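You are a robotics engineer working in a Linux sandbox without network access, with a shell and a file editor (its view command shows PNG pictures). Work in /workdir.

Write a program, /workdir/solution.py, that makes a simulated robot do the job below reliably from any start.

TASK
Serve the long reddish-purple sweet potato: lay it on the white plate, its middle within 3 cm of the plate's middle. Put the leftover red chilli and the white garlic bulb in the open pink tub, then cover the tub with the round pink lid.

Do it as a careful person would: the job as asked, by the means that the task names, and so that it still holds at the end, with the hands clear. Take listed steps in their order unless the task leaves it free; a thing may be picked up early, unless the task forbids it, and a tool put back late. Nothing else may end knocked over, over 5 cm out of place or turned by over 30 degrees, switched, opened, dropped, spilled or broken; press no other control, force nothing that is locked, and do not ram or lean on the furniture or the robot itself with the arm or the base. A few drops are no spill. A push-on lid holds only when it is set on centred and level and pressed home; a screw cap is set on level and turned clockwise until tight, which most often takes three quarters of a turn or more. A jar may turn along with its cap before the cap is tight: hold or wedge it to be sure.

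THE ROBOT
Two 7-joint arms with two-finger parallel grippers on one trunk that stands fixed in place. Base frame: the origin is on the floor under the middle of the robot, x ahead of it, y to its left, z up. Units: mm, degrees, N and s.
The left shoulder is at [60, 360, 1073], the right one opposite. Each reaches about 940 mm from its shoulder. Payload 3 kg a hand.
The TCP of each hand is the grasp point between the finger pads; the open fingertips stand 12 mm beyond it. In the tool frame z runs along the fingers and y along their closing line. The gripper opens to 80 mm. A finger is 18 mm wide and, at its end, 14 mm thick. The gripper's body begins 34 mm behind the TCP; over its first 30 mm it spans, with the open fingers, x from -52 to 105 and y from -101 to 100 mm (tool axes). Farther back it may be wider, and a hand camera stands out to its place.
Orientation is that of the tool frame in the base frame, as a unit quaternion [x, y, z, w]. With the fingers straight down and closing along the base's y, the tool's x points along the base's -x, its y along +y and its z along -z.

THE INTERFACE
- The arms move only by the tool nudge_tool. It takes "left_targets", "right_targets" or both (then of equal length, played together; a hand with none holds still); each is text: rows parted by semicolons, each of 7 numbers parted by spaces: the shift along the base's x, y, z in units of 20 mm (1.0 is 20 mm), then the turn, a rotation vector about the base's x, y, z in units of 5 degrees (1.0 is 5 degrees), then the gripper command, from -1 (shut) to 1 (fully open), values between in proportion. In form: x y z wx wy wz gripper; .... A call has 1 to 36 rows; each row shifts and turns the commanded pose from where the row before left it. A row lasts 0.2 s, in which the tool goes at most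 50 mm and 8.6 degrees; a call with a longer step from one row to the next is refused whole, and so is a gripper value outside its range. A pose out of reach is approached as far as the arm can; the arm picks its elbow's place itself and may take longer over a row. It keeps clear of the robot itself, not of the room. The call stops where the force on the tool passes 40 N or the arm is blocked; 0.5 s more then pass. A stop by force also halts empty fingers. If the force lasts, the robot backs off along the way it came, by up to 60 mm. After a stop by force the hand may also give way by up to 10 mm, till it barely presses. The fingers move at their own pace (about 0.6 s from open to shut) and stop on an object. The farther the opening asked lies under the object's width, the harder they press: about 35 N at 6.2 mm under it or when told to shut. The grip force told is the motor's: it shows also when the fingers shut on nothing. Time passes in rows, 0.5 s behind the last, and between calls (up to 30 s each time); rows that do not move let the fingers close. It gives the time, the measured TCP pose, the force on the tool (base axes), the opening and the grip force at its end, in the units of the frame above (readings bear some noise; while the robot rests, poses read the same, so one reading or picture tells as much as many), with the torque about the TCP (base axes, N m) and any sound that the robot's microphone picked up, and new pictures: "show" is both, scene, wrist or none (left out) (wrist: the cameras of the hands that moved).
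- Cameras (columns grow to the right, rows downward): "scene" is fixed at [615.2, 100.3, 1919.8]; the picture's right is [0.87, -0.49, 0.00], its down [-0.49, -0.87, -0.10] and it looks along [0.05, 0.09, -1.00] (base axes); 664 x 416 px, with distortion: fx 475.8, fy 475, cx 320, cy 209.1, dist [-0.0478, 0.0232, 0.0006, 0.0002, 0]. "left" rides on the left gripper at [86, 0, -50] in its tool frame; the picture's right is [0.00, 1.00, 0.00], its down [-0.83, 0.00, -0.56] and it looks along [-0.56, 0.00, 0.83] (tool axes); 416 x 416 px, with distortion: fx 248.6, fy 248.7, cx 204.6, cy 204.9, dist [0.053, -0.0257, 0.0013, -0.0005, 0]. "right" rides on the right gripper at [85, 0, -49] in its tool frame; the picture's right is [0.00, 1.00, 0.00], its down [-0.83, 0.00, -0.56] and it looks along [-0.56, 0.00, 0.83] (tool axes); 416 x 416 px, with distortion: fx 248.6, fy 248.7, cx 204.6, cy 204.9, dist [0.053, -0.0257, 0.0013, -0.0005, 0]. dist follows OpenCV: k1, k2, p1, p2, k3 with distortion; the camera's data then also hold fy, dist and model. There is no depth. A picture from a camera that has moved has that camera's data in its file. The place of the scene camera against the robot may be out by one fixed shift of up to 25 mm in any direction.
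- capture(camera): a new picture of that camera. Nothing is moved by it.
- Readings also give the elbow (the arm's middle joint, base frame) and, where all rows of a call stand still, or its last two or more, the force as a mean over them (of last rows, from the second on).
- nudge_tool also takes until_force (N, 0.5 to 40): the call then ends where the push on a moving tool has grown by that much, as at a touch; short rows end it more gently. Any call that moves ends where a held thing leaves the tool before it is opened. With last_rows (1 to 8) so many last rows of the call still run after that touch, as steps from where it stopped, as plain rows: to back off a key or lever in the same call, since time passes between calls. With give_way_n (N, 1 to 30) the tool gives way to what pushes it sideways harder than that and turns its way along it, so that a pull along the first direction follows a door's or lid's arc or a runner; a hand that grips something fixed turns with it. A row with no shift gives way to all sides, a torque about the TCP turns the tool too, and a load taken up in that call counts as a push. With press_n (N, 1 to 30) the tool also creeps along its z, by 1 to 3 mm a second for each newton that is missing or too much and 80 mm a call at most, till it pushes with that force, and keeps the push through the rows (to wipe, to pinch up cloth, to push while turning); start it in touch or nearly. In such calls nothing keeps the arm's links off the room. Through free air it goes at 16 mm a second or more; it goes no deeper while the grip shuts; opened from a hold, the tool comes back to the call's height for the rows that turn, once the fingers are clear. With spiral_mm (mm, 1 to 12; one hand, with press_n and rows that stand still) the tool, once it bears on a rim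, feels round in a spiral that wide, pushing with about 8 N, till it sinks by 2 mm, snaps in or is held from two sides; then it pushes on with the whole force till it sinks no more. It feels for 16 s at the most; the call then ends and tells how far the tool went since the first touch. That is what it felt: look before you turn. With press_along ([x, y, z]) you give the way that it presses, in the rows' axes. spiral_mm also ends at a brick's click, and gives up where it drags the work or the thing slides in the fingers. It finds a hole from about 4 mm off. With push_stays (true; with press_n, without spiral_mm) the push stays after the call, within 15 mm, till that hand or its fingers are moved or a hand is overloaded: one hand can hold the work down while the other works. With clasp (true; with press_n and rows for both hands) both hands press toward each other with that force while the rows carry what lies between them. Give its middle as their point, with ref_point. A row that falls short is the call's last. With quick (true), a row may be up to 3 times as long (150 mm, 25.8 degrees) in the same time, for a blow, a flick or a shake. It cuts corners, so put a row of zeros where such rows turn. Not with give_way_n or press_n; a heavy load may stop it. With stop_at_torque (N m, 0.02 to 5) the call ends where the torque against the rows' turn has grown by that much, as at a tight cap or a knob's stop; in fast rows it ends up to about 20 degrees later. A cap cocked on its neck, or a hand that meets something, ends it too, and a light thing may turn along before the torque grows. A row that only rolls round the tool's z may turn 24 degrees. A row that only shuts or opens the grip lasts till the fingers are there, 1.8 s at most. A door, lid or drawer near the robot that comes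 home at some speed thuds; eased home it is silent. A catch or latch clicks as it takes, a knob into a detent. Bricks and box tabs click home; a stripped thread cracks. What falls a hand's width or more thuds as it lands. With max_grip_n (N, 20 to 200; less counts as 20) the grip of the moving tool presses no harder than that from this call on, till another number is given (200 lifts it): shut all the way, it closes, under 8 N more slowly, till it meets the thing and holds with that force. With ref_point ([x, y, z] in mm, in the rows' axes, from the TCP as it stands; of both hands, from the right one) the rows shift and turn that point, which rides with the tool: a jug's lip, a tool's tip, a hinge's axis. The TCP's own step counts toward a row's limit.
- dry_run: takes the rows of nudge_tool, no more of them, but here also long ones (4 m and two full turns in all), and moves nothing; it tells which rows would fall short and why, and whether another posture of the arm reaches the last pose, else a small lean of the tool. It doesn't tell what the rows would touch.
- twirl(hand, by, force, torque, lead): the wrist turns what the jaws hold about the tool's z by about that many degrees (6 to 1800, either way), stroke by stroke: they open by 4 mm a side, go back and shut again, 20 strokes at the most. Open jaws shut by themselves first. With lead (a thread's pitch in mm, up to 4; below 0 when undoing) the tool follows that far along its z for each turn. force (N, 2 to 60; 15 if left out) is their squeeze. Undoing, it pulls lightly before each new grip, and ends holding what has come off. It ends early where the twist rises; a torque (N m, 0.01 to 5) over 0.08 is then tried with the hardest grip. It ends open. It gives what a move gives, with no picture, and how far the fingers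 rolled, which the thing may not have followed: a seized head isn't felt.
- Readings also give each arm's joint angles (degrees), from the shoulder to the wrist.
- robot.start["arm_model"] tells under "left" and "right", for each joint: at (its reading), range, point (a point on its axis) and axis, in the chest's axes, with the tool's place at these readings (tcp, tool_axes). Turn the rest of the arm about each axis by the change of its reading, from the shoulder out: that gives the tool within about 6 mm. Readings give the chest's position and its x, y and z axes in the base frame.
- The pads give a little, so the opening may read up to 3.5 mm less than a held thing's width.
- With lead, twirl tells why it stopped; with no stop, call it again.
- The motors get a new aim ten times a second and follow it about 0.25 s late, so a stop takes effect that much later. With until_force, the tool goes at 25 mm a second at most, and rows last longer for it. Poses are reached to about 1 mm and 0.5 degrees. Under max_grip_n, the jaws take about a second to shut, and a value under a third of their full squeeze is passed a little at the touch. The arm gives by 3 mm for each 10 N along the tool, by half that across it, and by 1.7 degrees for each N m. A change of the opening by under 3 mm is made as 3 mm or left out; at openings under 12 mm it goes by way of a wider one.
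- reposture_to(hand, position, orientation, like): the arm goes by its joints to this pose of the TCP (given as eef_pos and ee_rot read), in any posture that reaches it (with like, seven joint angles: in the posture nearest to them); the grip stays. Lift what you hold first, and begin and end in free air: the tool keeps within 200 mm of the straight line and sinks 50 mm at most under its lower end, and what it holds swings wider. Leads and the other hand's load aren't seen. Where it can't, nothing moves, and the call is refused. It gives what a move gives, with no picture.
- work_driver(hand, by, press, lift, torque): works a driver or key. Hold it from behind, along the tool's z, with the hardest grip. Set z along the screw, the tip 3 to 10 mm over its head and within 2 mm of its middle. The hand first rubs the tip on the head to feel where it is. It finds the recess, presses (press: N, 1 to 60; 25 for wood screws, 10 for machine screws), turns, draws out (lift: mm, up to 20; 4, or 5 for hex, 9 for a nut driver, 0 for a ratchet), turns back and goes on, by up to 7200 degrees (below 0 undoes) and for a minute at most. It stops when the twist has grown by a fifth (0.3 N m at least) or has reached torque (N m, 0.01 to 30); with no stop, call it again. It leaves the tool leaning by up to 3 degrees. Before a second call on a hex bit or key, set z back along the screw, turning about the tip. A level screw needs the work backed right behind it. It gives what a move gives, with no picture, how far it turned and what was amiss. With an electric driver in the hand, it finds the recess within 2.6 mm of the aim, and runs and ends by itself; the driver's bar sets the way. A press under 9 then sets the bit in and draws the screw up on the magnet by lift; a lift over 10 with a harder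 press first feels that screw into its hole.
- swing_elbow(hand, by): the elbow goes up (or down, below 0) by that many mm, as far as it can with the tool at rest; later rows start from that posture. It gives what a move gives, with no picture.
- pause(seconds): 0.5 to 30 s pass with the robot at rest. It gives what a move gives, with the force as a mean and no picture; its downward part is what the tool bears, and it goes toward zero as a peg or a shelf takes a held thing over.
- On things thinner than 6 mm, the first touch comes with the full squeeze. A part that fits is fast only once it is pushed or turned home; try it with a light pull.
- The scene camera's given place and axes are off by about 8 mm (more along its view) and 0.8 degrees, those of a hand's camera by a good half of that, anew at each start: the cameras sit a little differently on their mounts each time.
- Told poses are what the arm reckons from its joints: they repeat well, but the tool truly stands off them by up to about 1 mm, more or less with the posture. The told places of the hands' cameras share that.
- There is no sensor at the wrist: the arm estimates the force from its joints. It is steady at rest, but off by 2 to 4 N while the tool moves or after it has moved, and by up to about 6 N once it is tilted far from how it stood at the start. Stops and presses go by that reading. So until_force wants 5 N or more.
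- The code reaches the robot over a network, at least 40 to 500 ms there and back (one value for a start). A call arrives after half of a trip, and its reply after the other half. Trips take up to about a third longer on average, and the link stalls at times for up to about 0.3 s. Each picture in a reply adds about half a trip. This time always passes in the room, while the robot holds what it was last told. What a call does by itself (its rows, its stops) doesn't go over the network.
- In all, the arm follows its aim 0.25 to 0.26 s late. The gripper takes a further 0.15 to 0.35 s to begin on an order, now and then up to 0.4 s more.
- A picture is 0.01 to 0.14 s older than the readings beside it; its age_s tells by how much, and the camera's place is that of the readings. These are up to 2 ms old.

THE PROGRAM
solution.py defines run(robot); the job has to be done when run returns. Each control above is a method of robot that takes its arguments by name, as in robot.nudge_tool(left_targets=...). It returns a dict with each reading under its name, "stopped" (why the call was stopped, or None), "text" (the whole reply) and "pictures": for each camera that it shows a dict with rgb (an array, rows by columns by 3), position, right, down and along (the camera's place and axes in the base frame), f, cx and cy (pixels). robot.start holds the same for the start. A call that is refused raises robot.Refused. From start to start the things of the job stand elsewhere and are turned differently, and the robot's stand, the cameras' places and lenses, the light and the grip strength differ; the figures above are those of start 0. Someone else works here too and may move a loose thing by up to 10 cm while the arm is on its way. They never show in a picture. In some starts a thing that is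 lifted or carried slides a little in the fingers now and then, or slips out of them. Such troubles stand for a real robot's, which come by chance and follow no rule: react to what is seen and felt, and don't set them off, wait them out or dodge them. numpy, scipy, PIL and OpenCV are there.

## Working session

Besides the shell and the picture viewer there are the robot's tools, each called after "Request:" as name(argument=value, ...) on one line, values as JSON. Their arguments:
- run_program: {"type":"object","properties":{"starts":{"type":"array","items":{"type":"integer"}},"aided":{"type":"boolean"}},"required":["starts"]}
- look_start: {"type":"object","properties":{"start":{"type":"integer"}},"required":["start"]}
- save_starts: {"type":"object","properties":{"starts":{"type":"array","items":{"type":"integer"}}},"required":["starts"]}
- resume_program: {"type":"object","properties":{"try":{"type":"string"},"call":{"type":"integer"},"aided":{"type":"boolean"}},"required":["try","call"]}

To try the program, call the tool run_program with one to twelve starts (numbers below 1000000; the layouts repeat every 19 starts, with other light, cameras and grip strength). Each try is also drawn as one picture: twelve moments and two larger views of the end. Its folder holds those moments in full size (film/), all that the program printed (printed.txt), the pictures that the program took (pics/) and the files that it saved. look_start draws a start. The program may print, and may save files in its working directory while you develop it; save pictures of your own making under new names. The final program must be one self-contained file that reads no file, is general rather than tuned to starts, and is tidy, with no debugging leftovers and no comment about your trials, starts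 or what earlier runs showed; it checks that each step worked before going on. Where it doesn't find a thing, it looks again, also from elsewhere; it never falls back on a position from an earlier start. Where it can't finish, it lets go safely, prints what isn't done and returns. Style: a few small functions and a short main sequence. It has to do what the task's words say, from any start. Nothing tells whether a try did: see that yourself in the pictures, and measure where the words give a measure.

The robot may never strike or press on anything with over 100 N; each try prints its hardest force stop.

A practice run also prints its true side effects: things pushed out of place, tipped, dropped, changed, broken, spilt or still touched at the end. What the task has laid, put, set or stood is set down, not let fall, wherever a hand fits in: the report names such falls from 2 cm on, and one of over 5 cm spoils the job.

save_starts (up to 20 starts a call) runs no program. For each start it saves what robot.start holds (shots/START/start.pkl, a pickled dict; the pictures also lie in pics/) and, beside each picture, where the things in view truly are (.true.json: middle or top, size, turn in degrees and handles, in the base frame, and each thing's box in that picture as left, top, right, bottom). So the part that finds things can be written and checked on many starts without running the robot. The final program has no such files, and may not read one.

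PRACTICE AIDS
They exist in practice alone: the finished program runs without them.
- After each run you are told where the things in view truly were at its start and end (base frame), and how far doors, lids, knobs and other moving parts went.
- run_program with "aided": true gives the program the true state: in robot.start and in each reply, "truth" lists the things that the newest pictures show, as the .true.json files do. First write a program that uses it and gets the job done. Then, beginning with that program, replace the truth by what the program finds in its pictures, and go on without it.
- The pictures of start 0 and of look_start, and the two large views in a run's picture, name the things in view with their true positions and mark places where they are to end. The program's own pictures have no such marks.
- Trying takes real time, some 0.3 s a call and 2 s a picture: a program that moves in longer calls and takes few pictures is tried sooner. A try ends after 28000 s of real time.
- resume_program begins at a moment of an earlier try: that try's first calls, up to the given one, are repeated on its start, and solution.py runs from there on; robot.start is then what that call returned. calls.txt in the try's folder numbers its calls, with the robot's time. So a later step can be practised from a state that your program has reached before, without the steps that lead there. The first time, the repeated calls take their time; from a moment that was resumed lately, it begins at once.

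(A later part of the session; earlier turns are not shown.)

```bash
cd /workdir; cat mk.sh; echo ----; cat src/a_head.py; echo ----; cat src/b_see.py; echo ----; cat src/b_aided.py; echo ----; cat src/z_log.py
```

```text
#!/bin/bash
cd /workdir/src
case $1 in
 aided) cat a_head.py z_log.py b_aided.py c_plan.py d_act.py > ../solution.py;;
 dev) cat a_head.py z_log.py b_see.py c_plan.py d_act.py > ../solution.py;;
 exp) cat a_head.py z_log.py b_aided.py c_plan.py d_act.py ../$2 > ../solution.py;;
 final) cat a_head.py b_see.py c_plan.py d_act.py | grep -v '#DBG' > ../solution.py;;
esac
cd ..; python3 -c "import solution" && wc -l solution.py
----
"""Serve the sweet potato on the plate, put the chilli and the garlic in the tub, and cover it.

The left arm does the work. Lengths are in mm and angles in degrees. Places are given in the
counter's frame: its origin is the top's front corner by the wall, x runs into the counter,
y along its front edge and z up. A pose is [x, y, z, lean x, lean y, spin]: the TCP, how far the
fingers lean from straight down toward x and y, and how far the hand is turned about them.
"""
from collections import namedtuple

import cv2
import numpy as np
from numpy.linalg import norm
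from scipy.optimize import differential_evolution, least_squares
from scipy.spatial.transform import Rotation

DOWN = Rotation.from_quat([0, 1, 0, 0])
UP = np.array([0, 0, 1, 0, 0, 0])
REACH = 714                                    # shoulder to wrist, arm nearly straight
CAMERA, CAMERA_AXIS = np.array([86, 0, -50]), np.array([-0.56, 0, 0.83])

COUNTER_HEIGHT, COUNTER_DEPTH, SINK_EDGE = 860, 600, 545
FURNITURE = np.array([                         # boxes to keep out of: low corner, high corner
    [[-15, -400, -99], [900, 0, 900]],         # side wall
    [[212, 0, 0], [900, 40, 110]],             # leaning chopping board, foot
    [[212, 0, 0], [900, 31, 470]],             # leaning chopping board, upper part
    [[330, 0, 405], [900, 1200, 900]],         # rack
    [[170, 0, 680], [900, 1200, 900]]], np.float32)     # wall cupboard
SIEVE = (386, 479, 310, 77, 18)                # hangs from the rack: middle, radius, half thickness

# Each thing as upright solids in a row: (place along the thing, foot radius, top radius, height).
SOLIDS = {
    "potato": [(-35, 21, 21, 42), (0, 23, 23, 42), (35, 21, 21, 42)],
    "chilli": [(along, 10, 10, 15) for along in (-43, -22, 0, 22, 43)],
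    "garlic": [(0, 25, 25, 46)],
    "plate": [(0, 100, 100, 21)],
    "tub": [(0, 84, 108, 126)],
    "lid": [(0, 120, 120, 14), (0, 80, 80, 25), (0, 12, 12, 44)],
    "mug": [(0, 41, 41, 100), (52, 12, 12, 90), (68, 12, 12, 90)],
}
TUB_INSIDE, TUB_OVAL = (75, 98, 126), 1.054
TUB_FLOOR, PLATE_FLOOR, LID_SEAT = 4, 4, 126
SUPPORTS = [("tub", 80, TUB_FLOOR), ("plate", 95, PLATE_FLOOR), ("lid", 115, 20)]
DEBUG = False #DBG

# How to take hold: the TCP's height, the opening before and while holding, the squeeze, the
# wanted shift and pitch toward the camera's side, and the leeway in shift, roll and yaw.
Grip = namedtuple("Grip", "height opening holding force shift pitch leeway")
GRIPS = {
    "potato": Grip(20, 72, (30, 56), 20, 0, 0, (10, 10, 8)),
    "chilli": Grip(0, 40, (5, 23), 20, 28, 20, (3, 3, 8)),
    "garlic": Grip(21, 72, (34, 57), 30, 0, 0, (0.5, 8, 999)),
    "lid": Grip(41, 48, (7, 27), 40, 0, 0, (1, 3, 999)),
}

APPROACH, RELEASE, TUB_RISE = 70, 8, 135
EASY_REACH, HOOK = 845, (-68, 0, 112)
BESIDE_SIEVE = np.array([SIEVE[0] + 12, SIEVE[1] - 100, 0])
STEPS = [("potato", "plate"), ("chilli", "tub"), ("garlic", "tub"), ("lid", "tub")]
TOLERANCE = {"potato": 18, "chilli": 80, "garlic": 80, "lid": 10}
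VIEWS = [((220, 340, 0), 400, -10), ((130, 220, 0), 400, -110), ((210, 340, 0), 420, -180)]
Thing = namedtuple("Thing", "place yaw")       # middle of its foot; direction of its long axis
Load = namedtuple("Load", "name thing grasp opening balls")


class Trouble(Exception):
    """A step did not go as it should."""


# ---------------------------------------------------------------- geometry

def turn(yaw):
    return Rotation.from_rotvec(np.multiply.outer(yaw, [0, 0, 1]), degrees=True)


def unit(vectors):
    return vectors / norm(vectors, axis=-1, keepdims=True)


def bearing(vector):
    return np.degrees(np.arctan2(vector[..., 1], vector[..., 0]))


def rotation(pose):
    """The tool's orientation in a pose, or in each of many."""
    lean = pose[..., [4, 3, 3]] * [1, -1, 0]
    return Rotation.from_rotvec(lean, degrees=True) * turn(pose[..., 5]) * DOWN


def slant(poses):
    """How far the hand's camera looks away from straight down."""
    return np.degrees(np.arccos(-rotation(poses).apply(unit(CAMERA_AXIS))[:, 2]))


def pose_of(place, tool, spin_near):
    """The pose of a tool's place and orientation, with the spin that is nearest to spin_near."""
    along = tool.apply([0, 0, 1])
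    lean = along[:2] * np.degrees(np.arccos(min(-along[2], 1))) / max(norm(along[:2]), 1e-9)
    spin = (rotation(np.r_[place, lean, 0]).inv() * tool).as_rotvec(degrees=True)[2]
    return np.r_[place, lean, spin_near + (180 - spin - spin_near) % 360 - 180]


def block(sections, step):
    """Points on a block through rectangular sections (x0, x1, y0, y1, z), as balls of no size."""
    points = []
    for near, far in zip(sections, sections[1:]):
        size = np.abs([far[1] - far[0], far[3] - far[2], far[4] - near[4]])
        grid = np.stack(np.meshgrid(*[np.linspace(0, 1, int(s / step) + 2) for s in size]), -1)
        u, v, w = grid[(grid[..., :2] % 1 == 0).any(-1)].T
        x0, x1, y0, y1, z = np.outer(near, 1 - w) + np.outer(far, w)
        points.append(np.c_[x0 + u * (x1 - x0), y0 + v * (y1 - y0), z, 0 * z])
    return np.unique(np.vstack(points), axis=0)


def hand_balls(opening, step):
    """The hand as balls (x, y, z, radius) in the tool frame."""
    finger = block([(-9, 9, 0, 14, 12), (-10, 10, 0, 26, -34)], step) + [0, opening / 2, 0, 0]
    body = block([(-16, 16, -93, 93, -34), (-16, 16, -100, 100, -42), (-21, 21, -100, 100, -98)], step)
    bracket = block([(-52, -29, -16, 16, -46), (-52, -29, -16, 16, -80)], step)
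    camera = [[89, 0, -63, 22], [62, 0, -77, 8], [45, 0, -85, 8]]
    flange = [[0, -93, -106, 11], [0, 50, -135, 40]] + [[0, 0, z, 45] for z in (-125, -165, -205, -250)]
    return np.vstack([finger, finger * [1, -1, 1, 1], body, bracket, camera, flange])


def thing_balls(name, thing):
    """A thing as balls (x, y, z, radius) in the counter's frame."""
    balls = []
    for along, radius, _, height in SOLIDS[name]:
        spokes = np.arange(0, 360, 12) if radius > height else np.zeros(1)
        ring = turn(spokes).apply([radius - height / 2 if radius > height else 0, 0, height / 2])
        ring += thing.place + turn(thing.yaw).apply([along, 0, 0])
        balls.append(np.c_[ring, np.full(len(ring), height / 2)])
    return np.vstack(balls)


def placed(balls, poses):
    """The centres of balls that ride with the tool, for each pose: [axis, pose, ball]."""
    axes = rotation(poses).as_matrix().transpose(1, 0, 2).astype(np.float32)
    return axes @ balls[:, :3].T.astype(np.float32) + poses.T[:3, :, None].astype(np.float32)


def solid_gaps(points, place, foot, top, height):
    """How far points lie outside an upright solid's side, and how far above its top."""
    x, y, z = points - np.float32(place)[:, None, None]
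    side = np.sqrt(x * x + y * y) - foot - (top - foot) / height * z.clip(0, height)
    return side, z - height


def distance(excess):
    """The signed distance from a body, given how far a point lies beyond each of its faces."""
    excess = np.asarray(excess)
    return np.sqrt((excess.clip(0) ** 2).sum(0)) + np.minimum(excess.max(0), 0)


def cheapest(cost, bounds, rounds=40):
    """The values within the bounds for which cost, given many rows of values, is least."""
    found = differential_evolution(lambda values: cost(values.T), bounds, maxiter=rounds, popsize=10,
                                   tol=0, seed=0, recombination=0.9, polish=False, vectorized=True, updating="deferred")
    return found.x, found.fun
----


# ---------------------------------------------------------------- seeing

# A thing's outline is that of an ellipsoid (a ring if flat): its half axes, the height of its
# middle, the mix of tones that is greater inside it, and by how much at least.
Outline = namedtuple("Outline", "half height mix contrast")
REDNESS, WHITENESS = np.float32([1, 0, 0]), np.float32([-1, 0, 1])
OUTLINES = {
    "potato": Outline((57, 22.5, 20), 20, REDNESS, 0.2),
    "chilli": Outline((50, 7.5, 7), 7, REDNESS, 0.2),
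    "garlic": Outline((25, 25, 21), 20, WHITENESS, 0.2),
    "plate": Outline((100, 100, 0.1), 21, WHITENESS, 0.2),
    "tub": Outline((108, 102.5, 0.1), 126, REDNESS, 0.07),
    "lid": Outline((120, 120, 0.1), 7, REDNESS, 0.05),
    "mug": Outline((40, 40, 0.1), 100, WHITENESS, 0.15),
}
Sighting = namedtuple("Sighting", "thing share shown size")


def tones(rgb):
    """A picture as log(red / green), log(blue / green) and log(green)."""
    red, green, blue = cv2.split(np.log(cv2.GaussianBlur(rgb.astype(np.float32), (0, 0), 0.8) + 4))
    return cv2.merge([red - green, blue - green, green])


def steel_tone(rgb):
    """The commonest grey of a picture of the counter; it shows the camera's colour cast."""
    pixels = tones(rgb)[::4, ::4].reshape(-1, 3)
    grey = np.median(pixels, axis=0)
    for _ in range(6):
        grey = np.median(pixels[norm((pixels - grey)[:, :2], axis=1) < 0.05], axis=0)
    return grey


class Picture:
    """A picture's tones against those of steel, to be read at points in space."""

    def __init__(self, shot, grey, heading, corner):
        self.lens = np.array([[shot["f"], 0, shot["cx"]], [0, shot["fy"], shot["cy"]], [0, 0, 1]])
        maps = cv2.initUndistortRectifyMap(self.lens, np.array(shot["dist"]), None, self.lens,
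                                           shot["rgb"].shape[1::-1], cv2.CV_32F)
        self.tones = cv2.remap(tones(shot["rgb"]) - grey, *maps, cv2.INTER_LINEAR, borderValue=[np.nan] * 3)
        self.place = heading.inv().apply(np.subtract(shot["position"], corner))
        self.axes = heading.inv().apply([shot["right"], shot["down"], shot["along"]])

    def at(self, points):
        """The tones at a table of points; not a number where a point is out of view."""
        u, v, depth = cv2.split(np.float32((points - self.place) @ (self.lens @ self.axes).T))
        depth = np.maximum(depth, 1)
        return cv2.remap(self.tones, u / depth, v / depth, cv2.INTER_LINEAR, borderValue=[np.nan] * 3)

    def silhouette(self, outline, places, yaw, count):
        """Points round the outline of a thing at each of the places, and their outward normals."""
        axes, middles = turn(yaw).as_matrix(), places + [0, 0, outline.height]
        view = unit((self.place - middles) @ axes / outline.half)
        first = unit([1, 0, 0] - view * view[:, :1])
        angles = np.arange(count)[:, None] * 2 * np.pi / count
        ring = np.cos(angles) * first[:, None] + np.sin(angles) * np.cross(view, first)[:, None]
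        return middles[:, None] + ring * outline.half @ axes.T, unit(ring / outline.half) @ axes.T

    def guess(self, outline, places, step):
        """The place and yaw at which the outline has the most contrast all round."""
        best = (-1, None)
        for yaw in np.arange(0, 180, 10) if outline.half[0] > 2 * outline.half[1] else [90]:
            points, normals = self.silhouette(outline, places, yaw, 24)
            contrast = (self.at(points - step * normals) - self.at(points + step * normals)) @ outline.mix
            score = np.nansum((contrast / outline.contrast).clip(-0.3, 1), axis=1) / np.isfinite(contrast).sum(1).clip(16)
            if score.max() > best[0]:
                best = score.max(), Thing(places[score.argmax()], yaw)
        return best[1]

    def fit(self, outline, thing):
        """Draw the outline onto the edges near it, and tell which share of it has an edge."""
        swell = 0
        for span in (10, 6, 3, 3):
            (points,), (normals,) = self.silhouette(outline, thing.place[None], thing.yaw, 90)
            pixel = norm(points - self.place, axis=1).mean() / self.lens[0, 0]
            offsets = swell + np.linspace(-span, span, 41)
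            inner, outer = [self.at(points[:, None] + normals[:, None] * (offsets + side)[:, None]) @ outline.mix
                            for side in (-1.5 * pixel, 1.5 * pixel)]
            shown = np.isfinite(inner + outer).all(1)
            contrast = np.nan_to_num(inner - outer) / outline.contrast
            edges, strong = offsets[contrast.argmax(1)], shown & (contrast.max(1) > 0.5)
            lever = np.cross(points - thing.place, normals)[:, 2] * np.pi / 180
            effects = np.c_[normals[:, :2], lever, np.ones(90)][strong]
            change = least_squares(lambda c: np.r_[effects @ c - edges[strong], c * [0.1, 0.1, 0.03, 1]],
                                   [0, 0, 0, swell], loss="cauchy").x
            thing, swell = Thing(thing.place + [*change[:2], 0], thing.yaw + change[2]), change[3]
        hits = np.abs(effects @ change - edges[strong]) < 2
        return Sighting(thing, hits.sum() / max(shown.sum(), 1), shown.mean(), swell)
----

import pickle
np.set_printoptions(precision=1,suppress=True,linewidth=200)
NAMES={'sweet potato':'potato','chilli':'chilli','garlic':'garlic','plate':'plate','washing tub':'tub','tub lid':'lid','mug':'mug'}
def find_counter(robot):
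    r=robot.capture(camera='scene')
    T=[t for t in robot.start['truth']+r['truth'] if t['name']=='washing tub'][0]
    h=turn(T['yaw']+90);RECORD.append(('scene',r['pictures']['scene']['position'],r['truth'],None))
    return h,np.array(T['centre'])-h.apply([337,159,63])
class Eye:
    def __init__(s,hand): s.hand=hand;s.prev={}
    def things(s,known,held):
        r=s.hand.robot.capture(camera='left');out={}
        RECORD.append(('left',r['pictures']['left']['position'],r['truth'],(held,s.hand.opening,s.hand.pose,dict((k,tuple(v)) for k,v in known.items()))))
        for t in r['truth']:
            n=NAMES.get(t['name'])
            if n and n!=held and 'centre' in t:
                p=s.hand.local(np.array(t['centre']));p[2]-=t['size'][2]/2
                if p[2]<2.5:p[2]=0
                out[n]=Thing(p,t.get('yaw',0)-s.hand.heading.as_rotvec(degrees=True)[2])
                if n=='mug':p-=turn(out[n].yaw).apply([19.5,0,0])
                if n in known and norm(known[n].place-p)>5: LOG.append(f'   SEEN {n} {p} was {known[n].place} tilt {t.get("tilt")}');norm(p[:2]-[330,160])>95 and print(LOG[-1])
        return out
----

import pickle
np.set_printoptions(precision=1,suppress=True,linewidth=200)
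LOG=[];RECORD=[]
def log(what,h,want):
    r=h.last
    LOG.append(f"{r['time']:.1f} {what} {h.pose} err {h.pose-want} F {r['left_contact_force']} q {np.round(r['left_joint angles'])} op {h.opening} {r['stopped'] or ''}")
def finish(job):
    open('log.txt','w').write('\n'.join(LOG));pickle.dump(RECORD,open('record.pkl','wb'))
def note_release(job,pose):
    h=job.hand;L=job.load;z=placed(L.balls,h.pose[None])[2,0]-L.balls[:,3]
    r=h.robot.capture(camera='left');c=[(h.local(np.array(t['centre']))[2].round(),t.get('tilt')) for t in r.get('truth',[]) if t['name']==L.name and 'centre' in t]
    LOG.append(' REL');print('REL',L.name,(h.pose-np.r_[job.things['tub'].place,0,0,0]).round(),'short %.1f low %.0f mean %.0f'%(h.pose[2]-pose[2],z.min()-4,z.mean()-4),[int(a) for a,b in c])
```

```bash
cd /workdir; cat src/c_plan.py; echo ----; cat src/d_act.py
```

```text
# ---------------------------------------------------------------- planning

class Planner:
    """Chooses poses and routes that are in reach and clear of the furniture and the things."""

    TIGHT, FORBIDDEN = 50, 400                 # costs above which a pose is cramped, or impossible

    def __init__(self, shoulder):
        self.shoulder = shoulder
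        self.things = {}

    def ahead(self, place):
        return bearing(place[..., :3] - self.shoulder)

    def wrist(self, poses):
        """The wrist with the elbow up: its joint, housing and forearm, its twist and its bend."""
        axes = rotation(poses).as_matrix()
        along, flange = axes[:, :, 2], poses[:, :3] - 207 * axes[:, :, 2]
        elbow = self.shoulder + [0, 0, 200]
        for _ in range(3):
            side = unit(np.cross(elbow - flange, along))
            joint = flange + 88 * np.cross(along, side)
            stretch = norm(self.shoulder - joint, axis=1, keepdims=True)
            back = (self.shoulder - joint) / stretch
            rise = np.arccos(((stretch ** 2 + 47600) / (786 * stretch)).clip(-1, 1)) + 0.21
            forearm = np.cos(rise) * back + np.sin(rise) * unit([0, 0, 1] - back * back[:, 2:])
            elbow = joint + 384 * forearm
        twist = np.degrees(np.arctan2((axes[:, :, 0] * side).sum(1), -(axes[:, :, 1] * side).sum(1)))
        twist += 360 * np.round((poses[:, 5] - self.ahead(poses) - twist) / 360)
        bend = np.degrees(np.arcsin((forearm * np.cross(along, side)).sum(1)))
        parts = np.stack([joint, joint + 72 * side, joint + 50 * side + 110 * forearm]).T
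        return parts.astype(np.float32), twist, bend

    def gaps(self, points, without):
        """The distance from each point to the nearest piece of furniture or thing."""
        x, y, z = points - np.float32(SIEVE[:3])[:, None, None]
        gaps = distance([np.sqrt(y * y + z * z) - SIEVE[3], np.abs(x) - SIEVE[4]])
        for low, high in FURNITURE[..., None, None]:
            gaps = np.minimum(gaps, distance(np.maximum(low - points, points - high)))
        for name, thing in self.things.items():
            for along, *size in SOLIDS[name] * (name not in without):
                place = thing.place + turn(thing.yaw).apply([along, 0, 0])
                gaps = np.minimum(gaps, distance(solid_gaps(points, place, *size)))
        return gaps

    def strain(self, poses, balls, without=(), margin=20):
        """The cost of each pose: mild within margin of something, steep if it cannot be taken."""
        shape, poses = poses.shape[:-1], poses.reshape(-1, 6)
        wrist, twist, bend = self.wrist(poses)
        points = np.concatenate([placed(balls, poses), wrist], axis=2)
        radii = np.r_[balls[:, 3], 53, 53, 50].astype(np.float32)
        gap = (self.gaps(points, without) - radii).min(1)
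        stretch = norm(wrist[:, :, 0].T - self.shoulder, axis=1)
        faults = np.array([1 - gap, -(points[2] - radii).min(1) - 1, stretch - REACH, 255 - stretch,
                           twist - 105, -198 - twist, 10 - bend])
        return (np.maximum(margin - gap, 0) ** 2 / 20 + 200 * faults.clip(0).sum(0)).reshape(shape)

    def best_pose(self, poses_of, cost, ranges, purpose, rounds, limit=FORBIDDEN):
        found = [cheapest(lambda v: cost(poses_of(v), v), bounds, rounds) for bounds in ranges]
        if DEBUG: print([(f[0].round(),round(f[1],1)) for f in found]) #DBG
        values, least = min(found, key=lambda candidate: candidate[1])
        if least > limit:
            raise Trouble(f"no clear pose in reach to {purpose}")
        return poses_of(values[None])[0]

    def view(self, target, height, twist):
        """A pose that shows the target from above, with the hand turned by about twist."""
        spin, hand = self.ahead(target) + twist, hand_balls(80, 30)

        def poses_of(v):
            camera = CAMERA + np.outer(v[:, 0], CAMERA_AXIS + [0.1, 0, 0.07])
            return np.c_[target - rotation(np.c_[v[:, :3], v[:, 1:]]).apply(camera), v[:, 1:]]

        def cost(poses, v):
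            return ((slant(poses) / 8) ** 2 + ((v[:, 0] - height) / 25) ** 2 + ((poses[:, 5] - spin) / 12) ** 2
                    + self.sideways(poses) + self.strain(poses, hand, margin=45))

        bounds = [(height - 90, height + 60), (-45, 45), (-45, 45), (spin - 50, spin + 50)]
        return self.best_pose(poses_of, cost, [bounds], "look", 20)

    def sideways(self, poses):
        """The cost of leaning across the arm, which swings the wrist and the elbow about."""
        return (turn(-self.ahead(poses)).apply(poses[:, 3:] * [1, 1, 0])[:, 1] / 12) ** 2

    def grasp(self, name, limit=FORBIDDEN):
        """A pose that takes a thing by its middle, and leaves room to lift it."""
        thing, grip = self.things[name], GRIPS[name]
        axis, hand = turn(thing.yaw).apply([1, 0, 0]), hand_balls(grip.opening, 18)
        tips, body = hand[hand[:, 2] == 12], hand[hand[:, 2] < -30]
        below = [other for other, _, _ in SUPPORTS if thing.place[2] > 0 and other in self.things
                 and norm(self.things[other].place[:2] - thing.place[:2]) < 110]

        def poses_of(v):
            poses = np.c_[0 * v[:, :3], v[:, 1:]]
            camera_side = rotation(poses).apply([1, 0, 0])
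            way = np.outer(np.sign(camera_side @ axis), axis)
            poses[:, 2] = np.maximum(grip.height, 1.5 - placed(tips, poses)[2].min(1))
            poses[:, :3] += thing.place + way * v[:, :1]
            return poses

        def cost(poses, v):
            axes = np.degrees(np.arcsin(rotation(poses).as_matrix().clip(-1, 1)))
            skew = np.degrees(np.arcsin((rotation(poses).apply([0, 1, 0]) @ axis).clip(-1, 1)))
            off = np.c_[v[:, 0] - grip.shift, axes[:, 2, 1], skew] / grip.leeway
            approach = np.linspace(poses, poses + APPROACH * UP, 3)
            twist = poses[:, 5] - self.ahead(poses)
            return ((off ** 2).sum(1) + ((axes[:, 2, 0] + grip.pitch) / 15) ** 2 + ((twist + 130) / 70) ** 2
                    + (slant(poses) / 50) ** 4 + self.sideways(poses) / 4 + self.strain(poses, body, margin=12)
                    + self.strain(approach, hand, [name] + below).max(0)
                    + self.strain(poses + [-45, 10, 125, 0, 0, 0], body, margin=30))

        ahead, shifts = self.ahead(thing.place), (-2 * grip.leeway[0], grip.shift + grip.leeway[0])
        ranges = [[shifts, (-45, 50), (-45, 45), (ahead + twist, ahead + twist + 90)] for twist in (-200, -110, -20)]
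        return self.best_pose(poses_of, cost, ranges, f"take the {name}", 35, limit)

    def is_handy(self, name):
        try:
            return self.grasp(name, self.TIGHT) is not None
        except Trouble:
            return False

    def set_down(self, load, target, without):
        """A pose that stands the held thing on the target as it stood before, turned as suits."""
        balls = np.vstack([hand_balls(load.opening + 20, 18), load.balls])

        def poses_of(v):
            lean = turn(v[:, 0]).apply(load.grasp[3:] * [1, 1, 0])[:, :2]
            return np.c_[target + turn(v[:, 0]).apply(load.grasp[:3] - load.thing.place), lean, load.grasp[5] + v]

        def cost(poses, v):
            way = np.linspace(poses, poses + APPROACH * UP, 3)
            return (v[:, 0] / 60) ** 2 + self.sideways(poses) / 4 + self.strain(way, balls, without).max(0)

        return self.best_pose(poses_of, cost, [[(-180, 180)]], f"set the {load.name} down", 25)

    def into_tub(self, load):
        """The pose that brings the held thing lowest in the tub: one end of the hand dips in."""
        tub, hand = self.things["tub"], hand_balls(load.opening + RELEASE, 7)
        balls = np.vstack([hand[hand[:, 2] > -140], load.balls, load.balls + [0, 0, 20, 0]])
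        outline = hand_balls(load.opening + RELEASE, 30)
        to_round = np.float32(np.diag([1 / TUB_OVAL, 1, 1]) @ turn(-tub.yaw).as_matrix())

        def cost(poses, v):
            points = np.tensordot(to_round, placed(balls, v), 1)
            side, above = solid_gaps(points, [0, 0, 0], *TUB_INSIDE)
            room = (distance([-side, above]) - balls[:, 3]).min(1)
            heights = placed(load.balls, v)[2] - load.balls[:, 3] - TUB_FLOOR
            return (heights.mean(1) + 20 * np.maximum(-room, 0) + np.maximum(-heights.min(1), 0)
                    + self.strain(np.stack([poses, poses + TUB_RISE * UP]), outline, ["tub", "chilli"], 15).max(0))

        ahead = self.ahead(tub.place)
        ways = [[(-30, 60), (-60, 60), (40, 100), (5, 50), (-40, 35), (ahead + twist, ahead + twist + 90)]
                for twist in (-220, -170, 30)]
        return self.best_pose(lambda v: v + np.r_[tub.place, 0, 0, 0], cost, ways, "reach into the tub", 130)

    def stroke(self, name, spot, shift):
        """A pose that sets the shut fingers on a spot of a thing, with room to draw it by shift."""
        hand, ahead = hand_balls(0, 18), self.ahead(spot)

        def cost(poses, v):
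            way = np.stack([poses + APPROACH * UP, poses, poses + shift / 2, poses + shift])
            return (((v - [0, 0, ahead - 160]) / 20) ** 2).sum(1) + self.strain(way, hand, [name]).max(0)

        ranges = [[(-20, 50), (-40, 40), (ahead + twist, ahead + twist + 110)] for twist in (-200, -10)]
        return self.best_pose(lambda v: np.c_[np.tile(spot, (len(v), 1)), v], cost, ranges, f"draw the {name}", 30)

    def hazard(self, poses):
        """The cost of carrying a thing high, or above a place from which it could not be fetched."""
        x, y, z = np.moveaxis(poses, -1, 0)[:3]
        beyond = np.maximum(50 - x, 0) + np.maximum(y - SINK_EDGE + 50, 0)
        if "mug" in self.things:
            beyond = beyond + np.maximum(75 - norm(poses[..., :2] - self.things["mug"].place[:2], axis=-1), 0)
        return beyond / 3 + z / 20

    def route(self, start, goal, opening, load=None):
        """Poses that lead from start to goal: straight if that is clear, else by two corners."""
        balls = np.vstack([hand_balls(opening, 30)] + ([load.balls] if load else []))
        direct = self.strain(np.linspace(start, goal, 25), balls, margin=30)
        if not load and direct.max() <= max(direct[0], direct[-1]) < self.FORBIDDEN:
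            return [goal]

        def corners(v):
            ways = np.tile([start, start, goal, goal], (len(v), 1, 1))
            ways[:, 1:3, :3] += v[:, :6].reshape(-1, 2, 3)
            ways[:, 1:3, 3:] = start[3:] + v[:, 6:, None] * (goal - start)[3:]
            return ways

        def cost(v):
            ways = corners(v)
            poses = np.linspace(ways[:, :-1], ways[:, 1:], 11)[1:]
            lengths = norm(np.diff(ways, axis=1) * [1, 1, 1, 2, 2, 2], axis=2)
            strain = self.strain(poses, balls, margin=30)
            if load:
                strain += self.hazard(poses) + np.maximum(min(start[2], goal[2]) - poses[..., 2], 0)
            return ((strain.mean(0) + 10) * lengths).sum(1) / 300 + strain.max((0, 2)) / 4

        for rounds in (20, 80):
            values, _ = cheapest(cost, [(-150, 90), (-120, 120), (-40, 170)] * 2 + [(0, 1)] * 2, rounds)
            way = corners(values[None])[0]
            strain = self.strain(np.linspace(way[:-1], way[1:], 25), balls)
            if strain.max() < strain[0, 0] + 12:
                break
        if DEBUG: print(way.round(),strain.max(0),strain[0,0],rounds) #DBG
        if strain.max() > strain[0, 0] + self.FORBIDDEN:
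            raise Trouble("no clear way for the hand")
        return way[1:]
----


# ---------------------------------------------------------------- moving

def as_rows(places, tools, gripper):
    """The rows of nudge_tool that lead through the places and orientations of the base frame."""
    turns = (tools[1:] * tools[:-1].inv()).as_rotvec(degrees=True)
    steps = np.c_[np.diff(places, axis=0) / 20, turns / 5, np.full(len(turns), gripper)]
    return [" ".join(f"{value:.4f}" for value in step) for step in steps]


def park_right_arm(robot):
    """Draw the right hand straight back from the counter, then to its own side."""
    start = np.array(robot.start["right_eef_pos"])
    back, aside = [260, start[1], start[2]], [260, -260, 1250]
    places = np.vstack([np.linspace(start, back, 12), np.linspace(back, aside, 12)[1:]])
    robot.nudge_tool(right_targets="; ".join(as_rows(places, Rotation.identity(len(places)), 1)))


class Hand:
    """The left hand, moved in the counter's frame."""

    def __init__(self, robot, heading, corner):
        self.robot, self.heading, self.corner = robot, heading, corner
        self.shoulder = self.local(np.add(robot.start["chest position"], robot.start["arm_model"]["left"]["point"][0]))
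        self.gripper = 1
        self.read(robot.start)

    def local(self, place):
        return self.heading.inv().apply(place - self.corner)

    def read(self, reply):
        place = self.local(np.array(reply["left_eef_pos"]))
        tool = self.heading.inv() * Rotation.from_quat(reply["left_ee_rot"])
        self.pose = pose_of(place, tool, bearing(place - self.shoulder) + reply["left_joint angles"][6])
        self.opening = reply["left_opening"]
        self.last = reply #DBG

    def path(self, poses, step):
        """The poses after each row, on straight lines through the given ones."""
        path = [self.pose]
        for pose in poses:
            change = pose - path[-1]
            count = int(max(norm(change[:3]) / step, norm(change[3:]) / 7)) + 1
            path.extend(np.linspace(path[-1], pose, count + 1)[1:])
        return path[1:]

    def move(self, poses, step=35, **options):
        """Go through the poses. Returns why the hand was stopped, or None."""
        path = np.array([self.pose] + self.path(poses, step))
        rows = as_rows(self.heading.apply(path[:, :3]), self.heading * rotation(path), self.gripper)
        for first in range(0, len(rows), 36):
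            reply = self.robot.nudge_tool(left_targets="; ".join(rows[first:first + 36]), **options)
            self.read(reply)
            if reply["stopped"]:
                break
        log("move", self, poses[-1]) #DBG
        return reply["stopped"]

    def go(self, poses, step=35):
        """Go through free air."""
        stopped = self.move(poses, step)
        if stopped or norm(self.pose - poses[-1]) > 12:
            raise Trouble(f"the hand did not get where it was to go ({stopped or 'out of reach'})")

    def sweep(self, poses, step):
        """Go a long way in stages, and bring the elbow back up after each: turns make it sink."""
        path = self.path(poses, step)
        stages = int(np.abs(np.diff([self.pose] + path, axis=0)[:, 3:]).sum() / 90) + 1
        for stage in np.array_split(path, stages):
            self.go(stage, 50)
            self.read(self.robot.swing_elbow(hand="left", by=300))
            log("swing", self, stage[-1]) #DBG

    def feel(self, pose):
        """Go slowly toward a pose until something is touched twice. Returns the way that is left."""
        for _ in range(4):
            before = self.pose
            if not self.move([pose], step=5, until_force=6) or norm(self.pose - before) < 3:
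                break
        return norm(self.pose[:3] - pose[:3])

    def rise(self, height, step=15):
        self.go([self.pose + height * UP], step)

    def set_opening(self, opening, **options):
        self.gripper = np.clip(opening / 40 - 1, -1, 1)
        rows = [f"0 0 0 0 0 0 {self.gripper:.4f}"] * 3
        self.read(self.robot.nudge_tool(left_targets="; ".join(rows), **options))
        log("grip", self, self.pose) #DBG


# ---------------------------------------------------------------- the job

class Job:
    """Looks at the counter, and takes and places things on it."""

    def __init__(self, robot):
        park_right_arm(robot)
        self.hand = Hand(robot, *find_counter(robot))
        self.eye = Eye(self.hand)
        self.plan = Planner(self.hand.shoulder)
        self.things, self.load = self.plan.things, None

    def travel(self, goal):
        way = self.plan.route(self.hand.pose, goal, self.hand.opening, self.load)
        self.hand.sweep(way, 25 if self.load else 35)

    def look(self):
        """Bring the places of the things in view up to date, and return their names."""
        seen = self.eye.things(self.things, self.load and self.load.name)
        self.things.update(seen)
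        return seen

    def look_at(self, target, height, twist=-165):
        self.travel(self.plan.view(np.array(target, float), height, twist))
        return self.look()

    def survey(self):
        for view in VIEWS:
            self.look_at(*view)
        for name in SOLIDS:
            if name not in self.things:
                self.find(name)

    def find(self, name):
        """Look for a thing from above where it was last seen, and then from elsewhere."""
        last = [(self.things[name].place, 340)] if name in self.things else []
        for view in last + VIEWS[::-1]:
            if name in self.look_at(*view):
                return
        raise Trouble(f"the {name} is not to be seen")

    def apart(self, name, other):
        return norm(self.things[name].place[:2] - self.things[other].place[:2])

    def approach(self, name, choose, height):
        """Go to this height above the chosen pose and look again; choose anew while the thing moves."""
        for _ in range(4):
            before, pose = self.things[name].place, choose()
            self.travel(pose + height * UP)
            self.look()
            shift = self.things[name].place - before
            if norm(shift) < 8:
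                pose[:3] += shift
                self.hand.go([pose + height * UP])
                return pose
        raise Trouble(f"the {name} does not stay in its place")

    def holds(self, name):
        least, most = GRIPS[name].holding
        return least < self.hand.opening < most

    def check_hold(self, name):
        if not self.holds(name):
            raise Trouble(f"the {name} is not in the hand")

    def pick(self, name):
        grip = GRIPS[name]
        if name == "lid":
            self.draw_lid_nearer()
        self.hand.set_opening(grip.opening)
        grasp = self.approach(name, lambda: self.plan.grasp(name), APPROACH)
        if self.hand.feel(grasp) > 5:
            raise Trouble(f"something is in the way of the fingers at the {name}")
        self.hand.set_opening(0, max_grip_n=grip.force)
        self.check_hold(name)
        thing, grasp = self.things.pop(name), self.hand.pose
        balls = thing_balls(name, thing)
        balls[:, :3] = rotation(grasp).inv().apply(balls[:, :3] - grasp[:3])
        self.load = Load(name, thing, grasp, self.hand.opening, balls)
        self.hand.rise(20, step=8)
        self.check_hold(name)

    def unload(self, place):
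        """Note that the thing that was held is now at about this place."""
        load, self.load = self.load, None
        self.things[load.name] = Thing(place, load.thing.yaw + self.hand.pose[5] - load.grasp[5])

    def set_on(self, goal, height):
        """Set the held thing on the middle of another."""
        def choose():
            return self.plan.set_down(self.load, self.things[goal].place + [0, 0, height], [goal])

        pose = self.approach(goal, choose, 45)
        self.check_hold(self.load.name)
        self.hand.feel(pose - 12 * UP)
        self.hand.rise(2)
        self.hand.set_opening(self.hand.opening + 22)
        self.unload(self.things[goal].place + [0, 0, height])
        self.hand.rise(APPROACH)

    def set_into_tub(self):
        """Let the held thing go as low in the tub as the hand gets; leave with narrow fingers."""
        pose = self.approach("tub", lambda: self.plan.into_tub(self.load), TUB_RISE)
        self.check_hold(self.load.name)
        if self.hand.feel(pose - 2 * UP) > 9:
            self.hand.go([pose + TUB_RISE * UP], step=10)
            raise Trouble("the hand does not get down into the tub")
        self.check_hold(self.load.name)
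        note_release(self, pose) #DBG
        held = self.hand.opening
        for widen in (RELEASE, 2 * RELEASE, 3 * RELEASE):
            self.hand.set_opening(held + widen)
            self.hand.set_opening(held - 8)
            if self.hand.opening < held - 5:
                break
            self.hand.rise(3)
        self.unload(self.things["tub"].place + [0, 0, TUB_FLOOR])
        self.hand.go([pose + TUB_RISE * UP], step=10)

    def reach_to(self, name, spot, shift):
        """Bring the shut fingers above a spot of a thing, ready to draw it by shift."""
        self.hand.set_opening(0)
        return self.approach(name, lambda: self.plan.stroke(name, self.things[name].place + spot, shift), APPROACH)

    def draw_tub_nearer(self):
        """The hand gets deep into the tub only within easy reach: hook its wall and slide it a little."""
        excess = norm((self.things["tub"].place - self.hand.shoulder)[:2]) - EASY_REACH
        if excess > 10:
            shift = np.r_[-15 - min(excess, 28), 0, 0, 0, 0, 0]
            pose = self.reach_to("tub", HOOK, shift)
            if self.hand.feel(pose) < 5:
                self.hand.move([pose + shift], step=5, until_force=10)
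                self.hand.go([pose + shift * 0.7])
            self.hand.rise(APPROACH)
            self.find("tub")

    def draw_lid_nearer(self):
        """While the knob is hard to get at, slide the lid out from under the sieve by the fingertips."""
        for _ in range(4):
            way = BESIDE_SIEVE - self.things["lid"].place
            if norm(way) < 25 or way[2] or self.plan.is_handy("lid"):
                return
            shift = np.r_[unit(way) * min(norm(way), 35), 0, 0, 0]
            self.hand.feel(self.reach_to("lid", 97 * unit(way) + [0, 0, 29], shift) - 12 * UP)
            self.hand.move([self.hand.pose + shift], step=5, press_n=10, press_along=[0, 0, -1])
            self.hand.rise(APPROACH)
            self.find("lid")

    def back_off(self):
        """After a mishap: keep what is still held, else open the hand, and draw back."""
        if self.load and not self.holds(self.load.name):
            self.unload(self.hand.pose[:3] * [1, 1, 0])
        elif not self.load:
            self.hand.set_opening(self.hand.opening + 10)
        if self.hand.pose[2] < 110:
            self.hand.move([self.hand.pose + 60 * UP], step=10)

    def let_go(self):
        """Lower what is still held until it is borne, open the hand and draw it back."""
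        if self.load:
            self.hand.feel(self.hand.pose - (self.hand.pose[2] - 10) * UP)
            self.hand.set_opening(self.hand.opening + 22)
            self.hand.move([self.hand.pose + 60 * UP], step=10)

    def put(self, name, goal):
        """Bring a thing to its goal, and see that it is there; try again after a mishap."""
        for _ in range(6):
            try:
                if not self.load:
                    self.pick(name)
                if goal == "plate":
                    self.set_on(goal, PLATE_FLOOR)
                elif name == "lid":
                    self.set_on(goal, LID_SEAT)
                else:
                    self.set_into_tub()
            except Trouble as trouble:
                print(f"Trying again: {trouble}.")
                self.back_off()
            if not self.load:
                self.find(name)
                if self.apart(name, goal) < TOLERANCE[name]:
                    return
        raise Trouble(f"the {name} would not go to the {goal}")


def run(robot):
    job, steps = Job(robot), list(STEPS)
    try:
        job.survey()
        while steps:
            if steps[0][0] == "chilli":
                job.draw_tub_nearer()
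            job.put(*steps[0])
            steps.pop(0)
        job.look_at(*VIEWS[-1])
    except Trouble as trouble:
        print(f"Stopped because {trouble}. Not done:", ", ".join(f"{name} to {goal}" for name, goal in steps))
        job.let_go()
    finally: finish(job) #DBG
```

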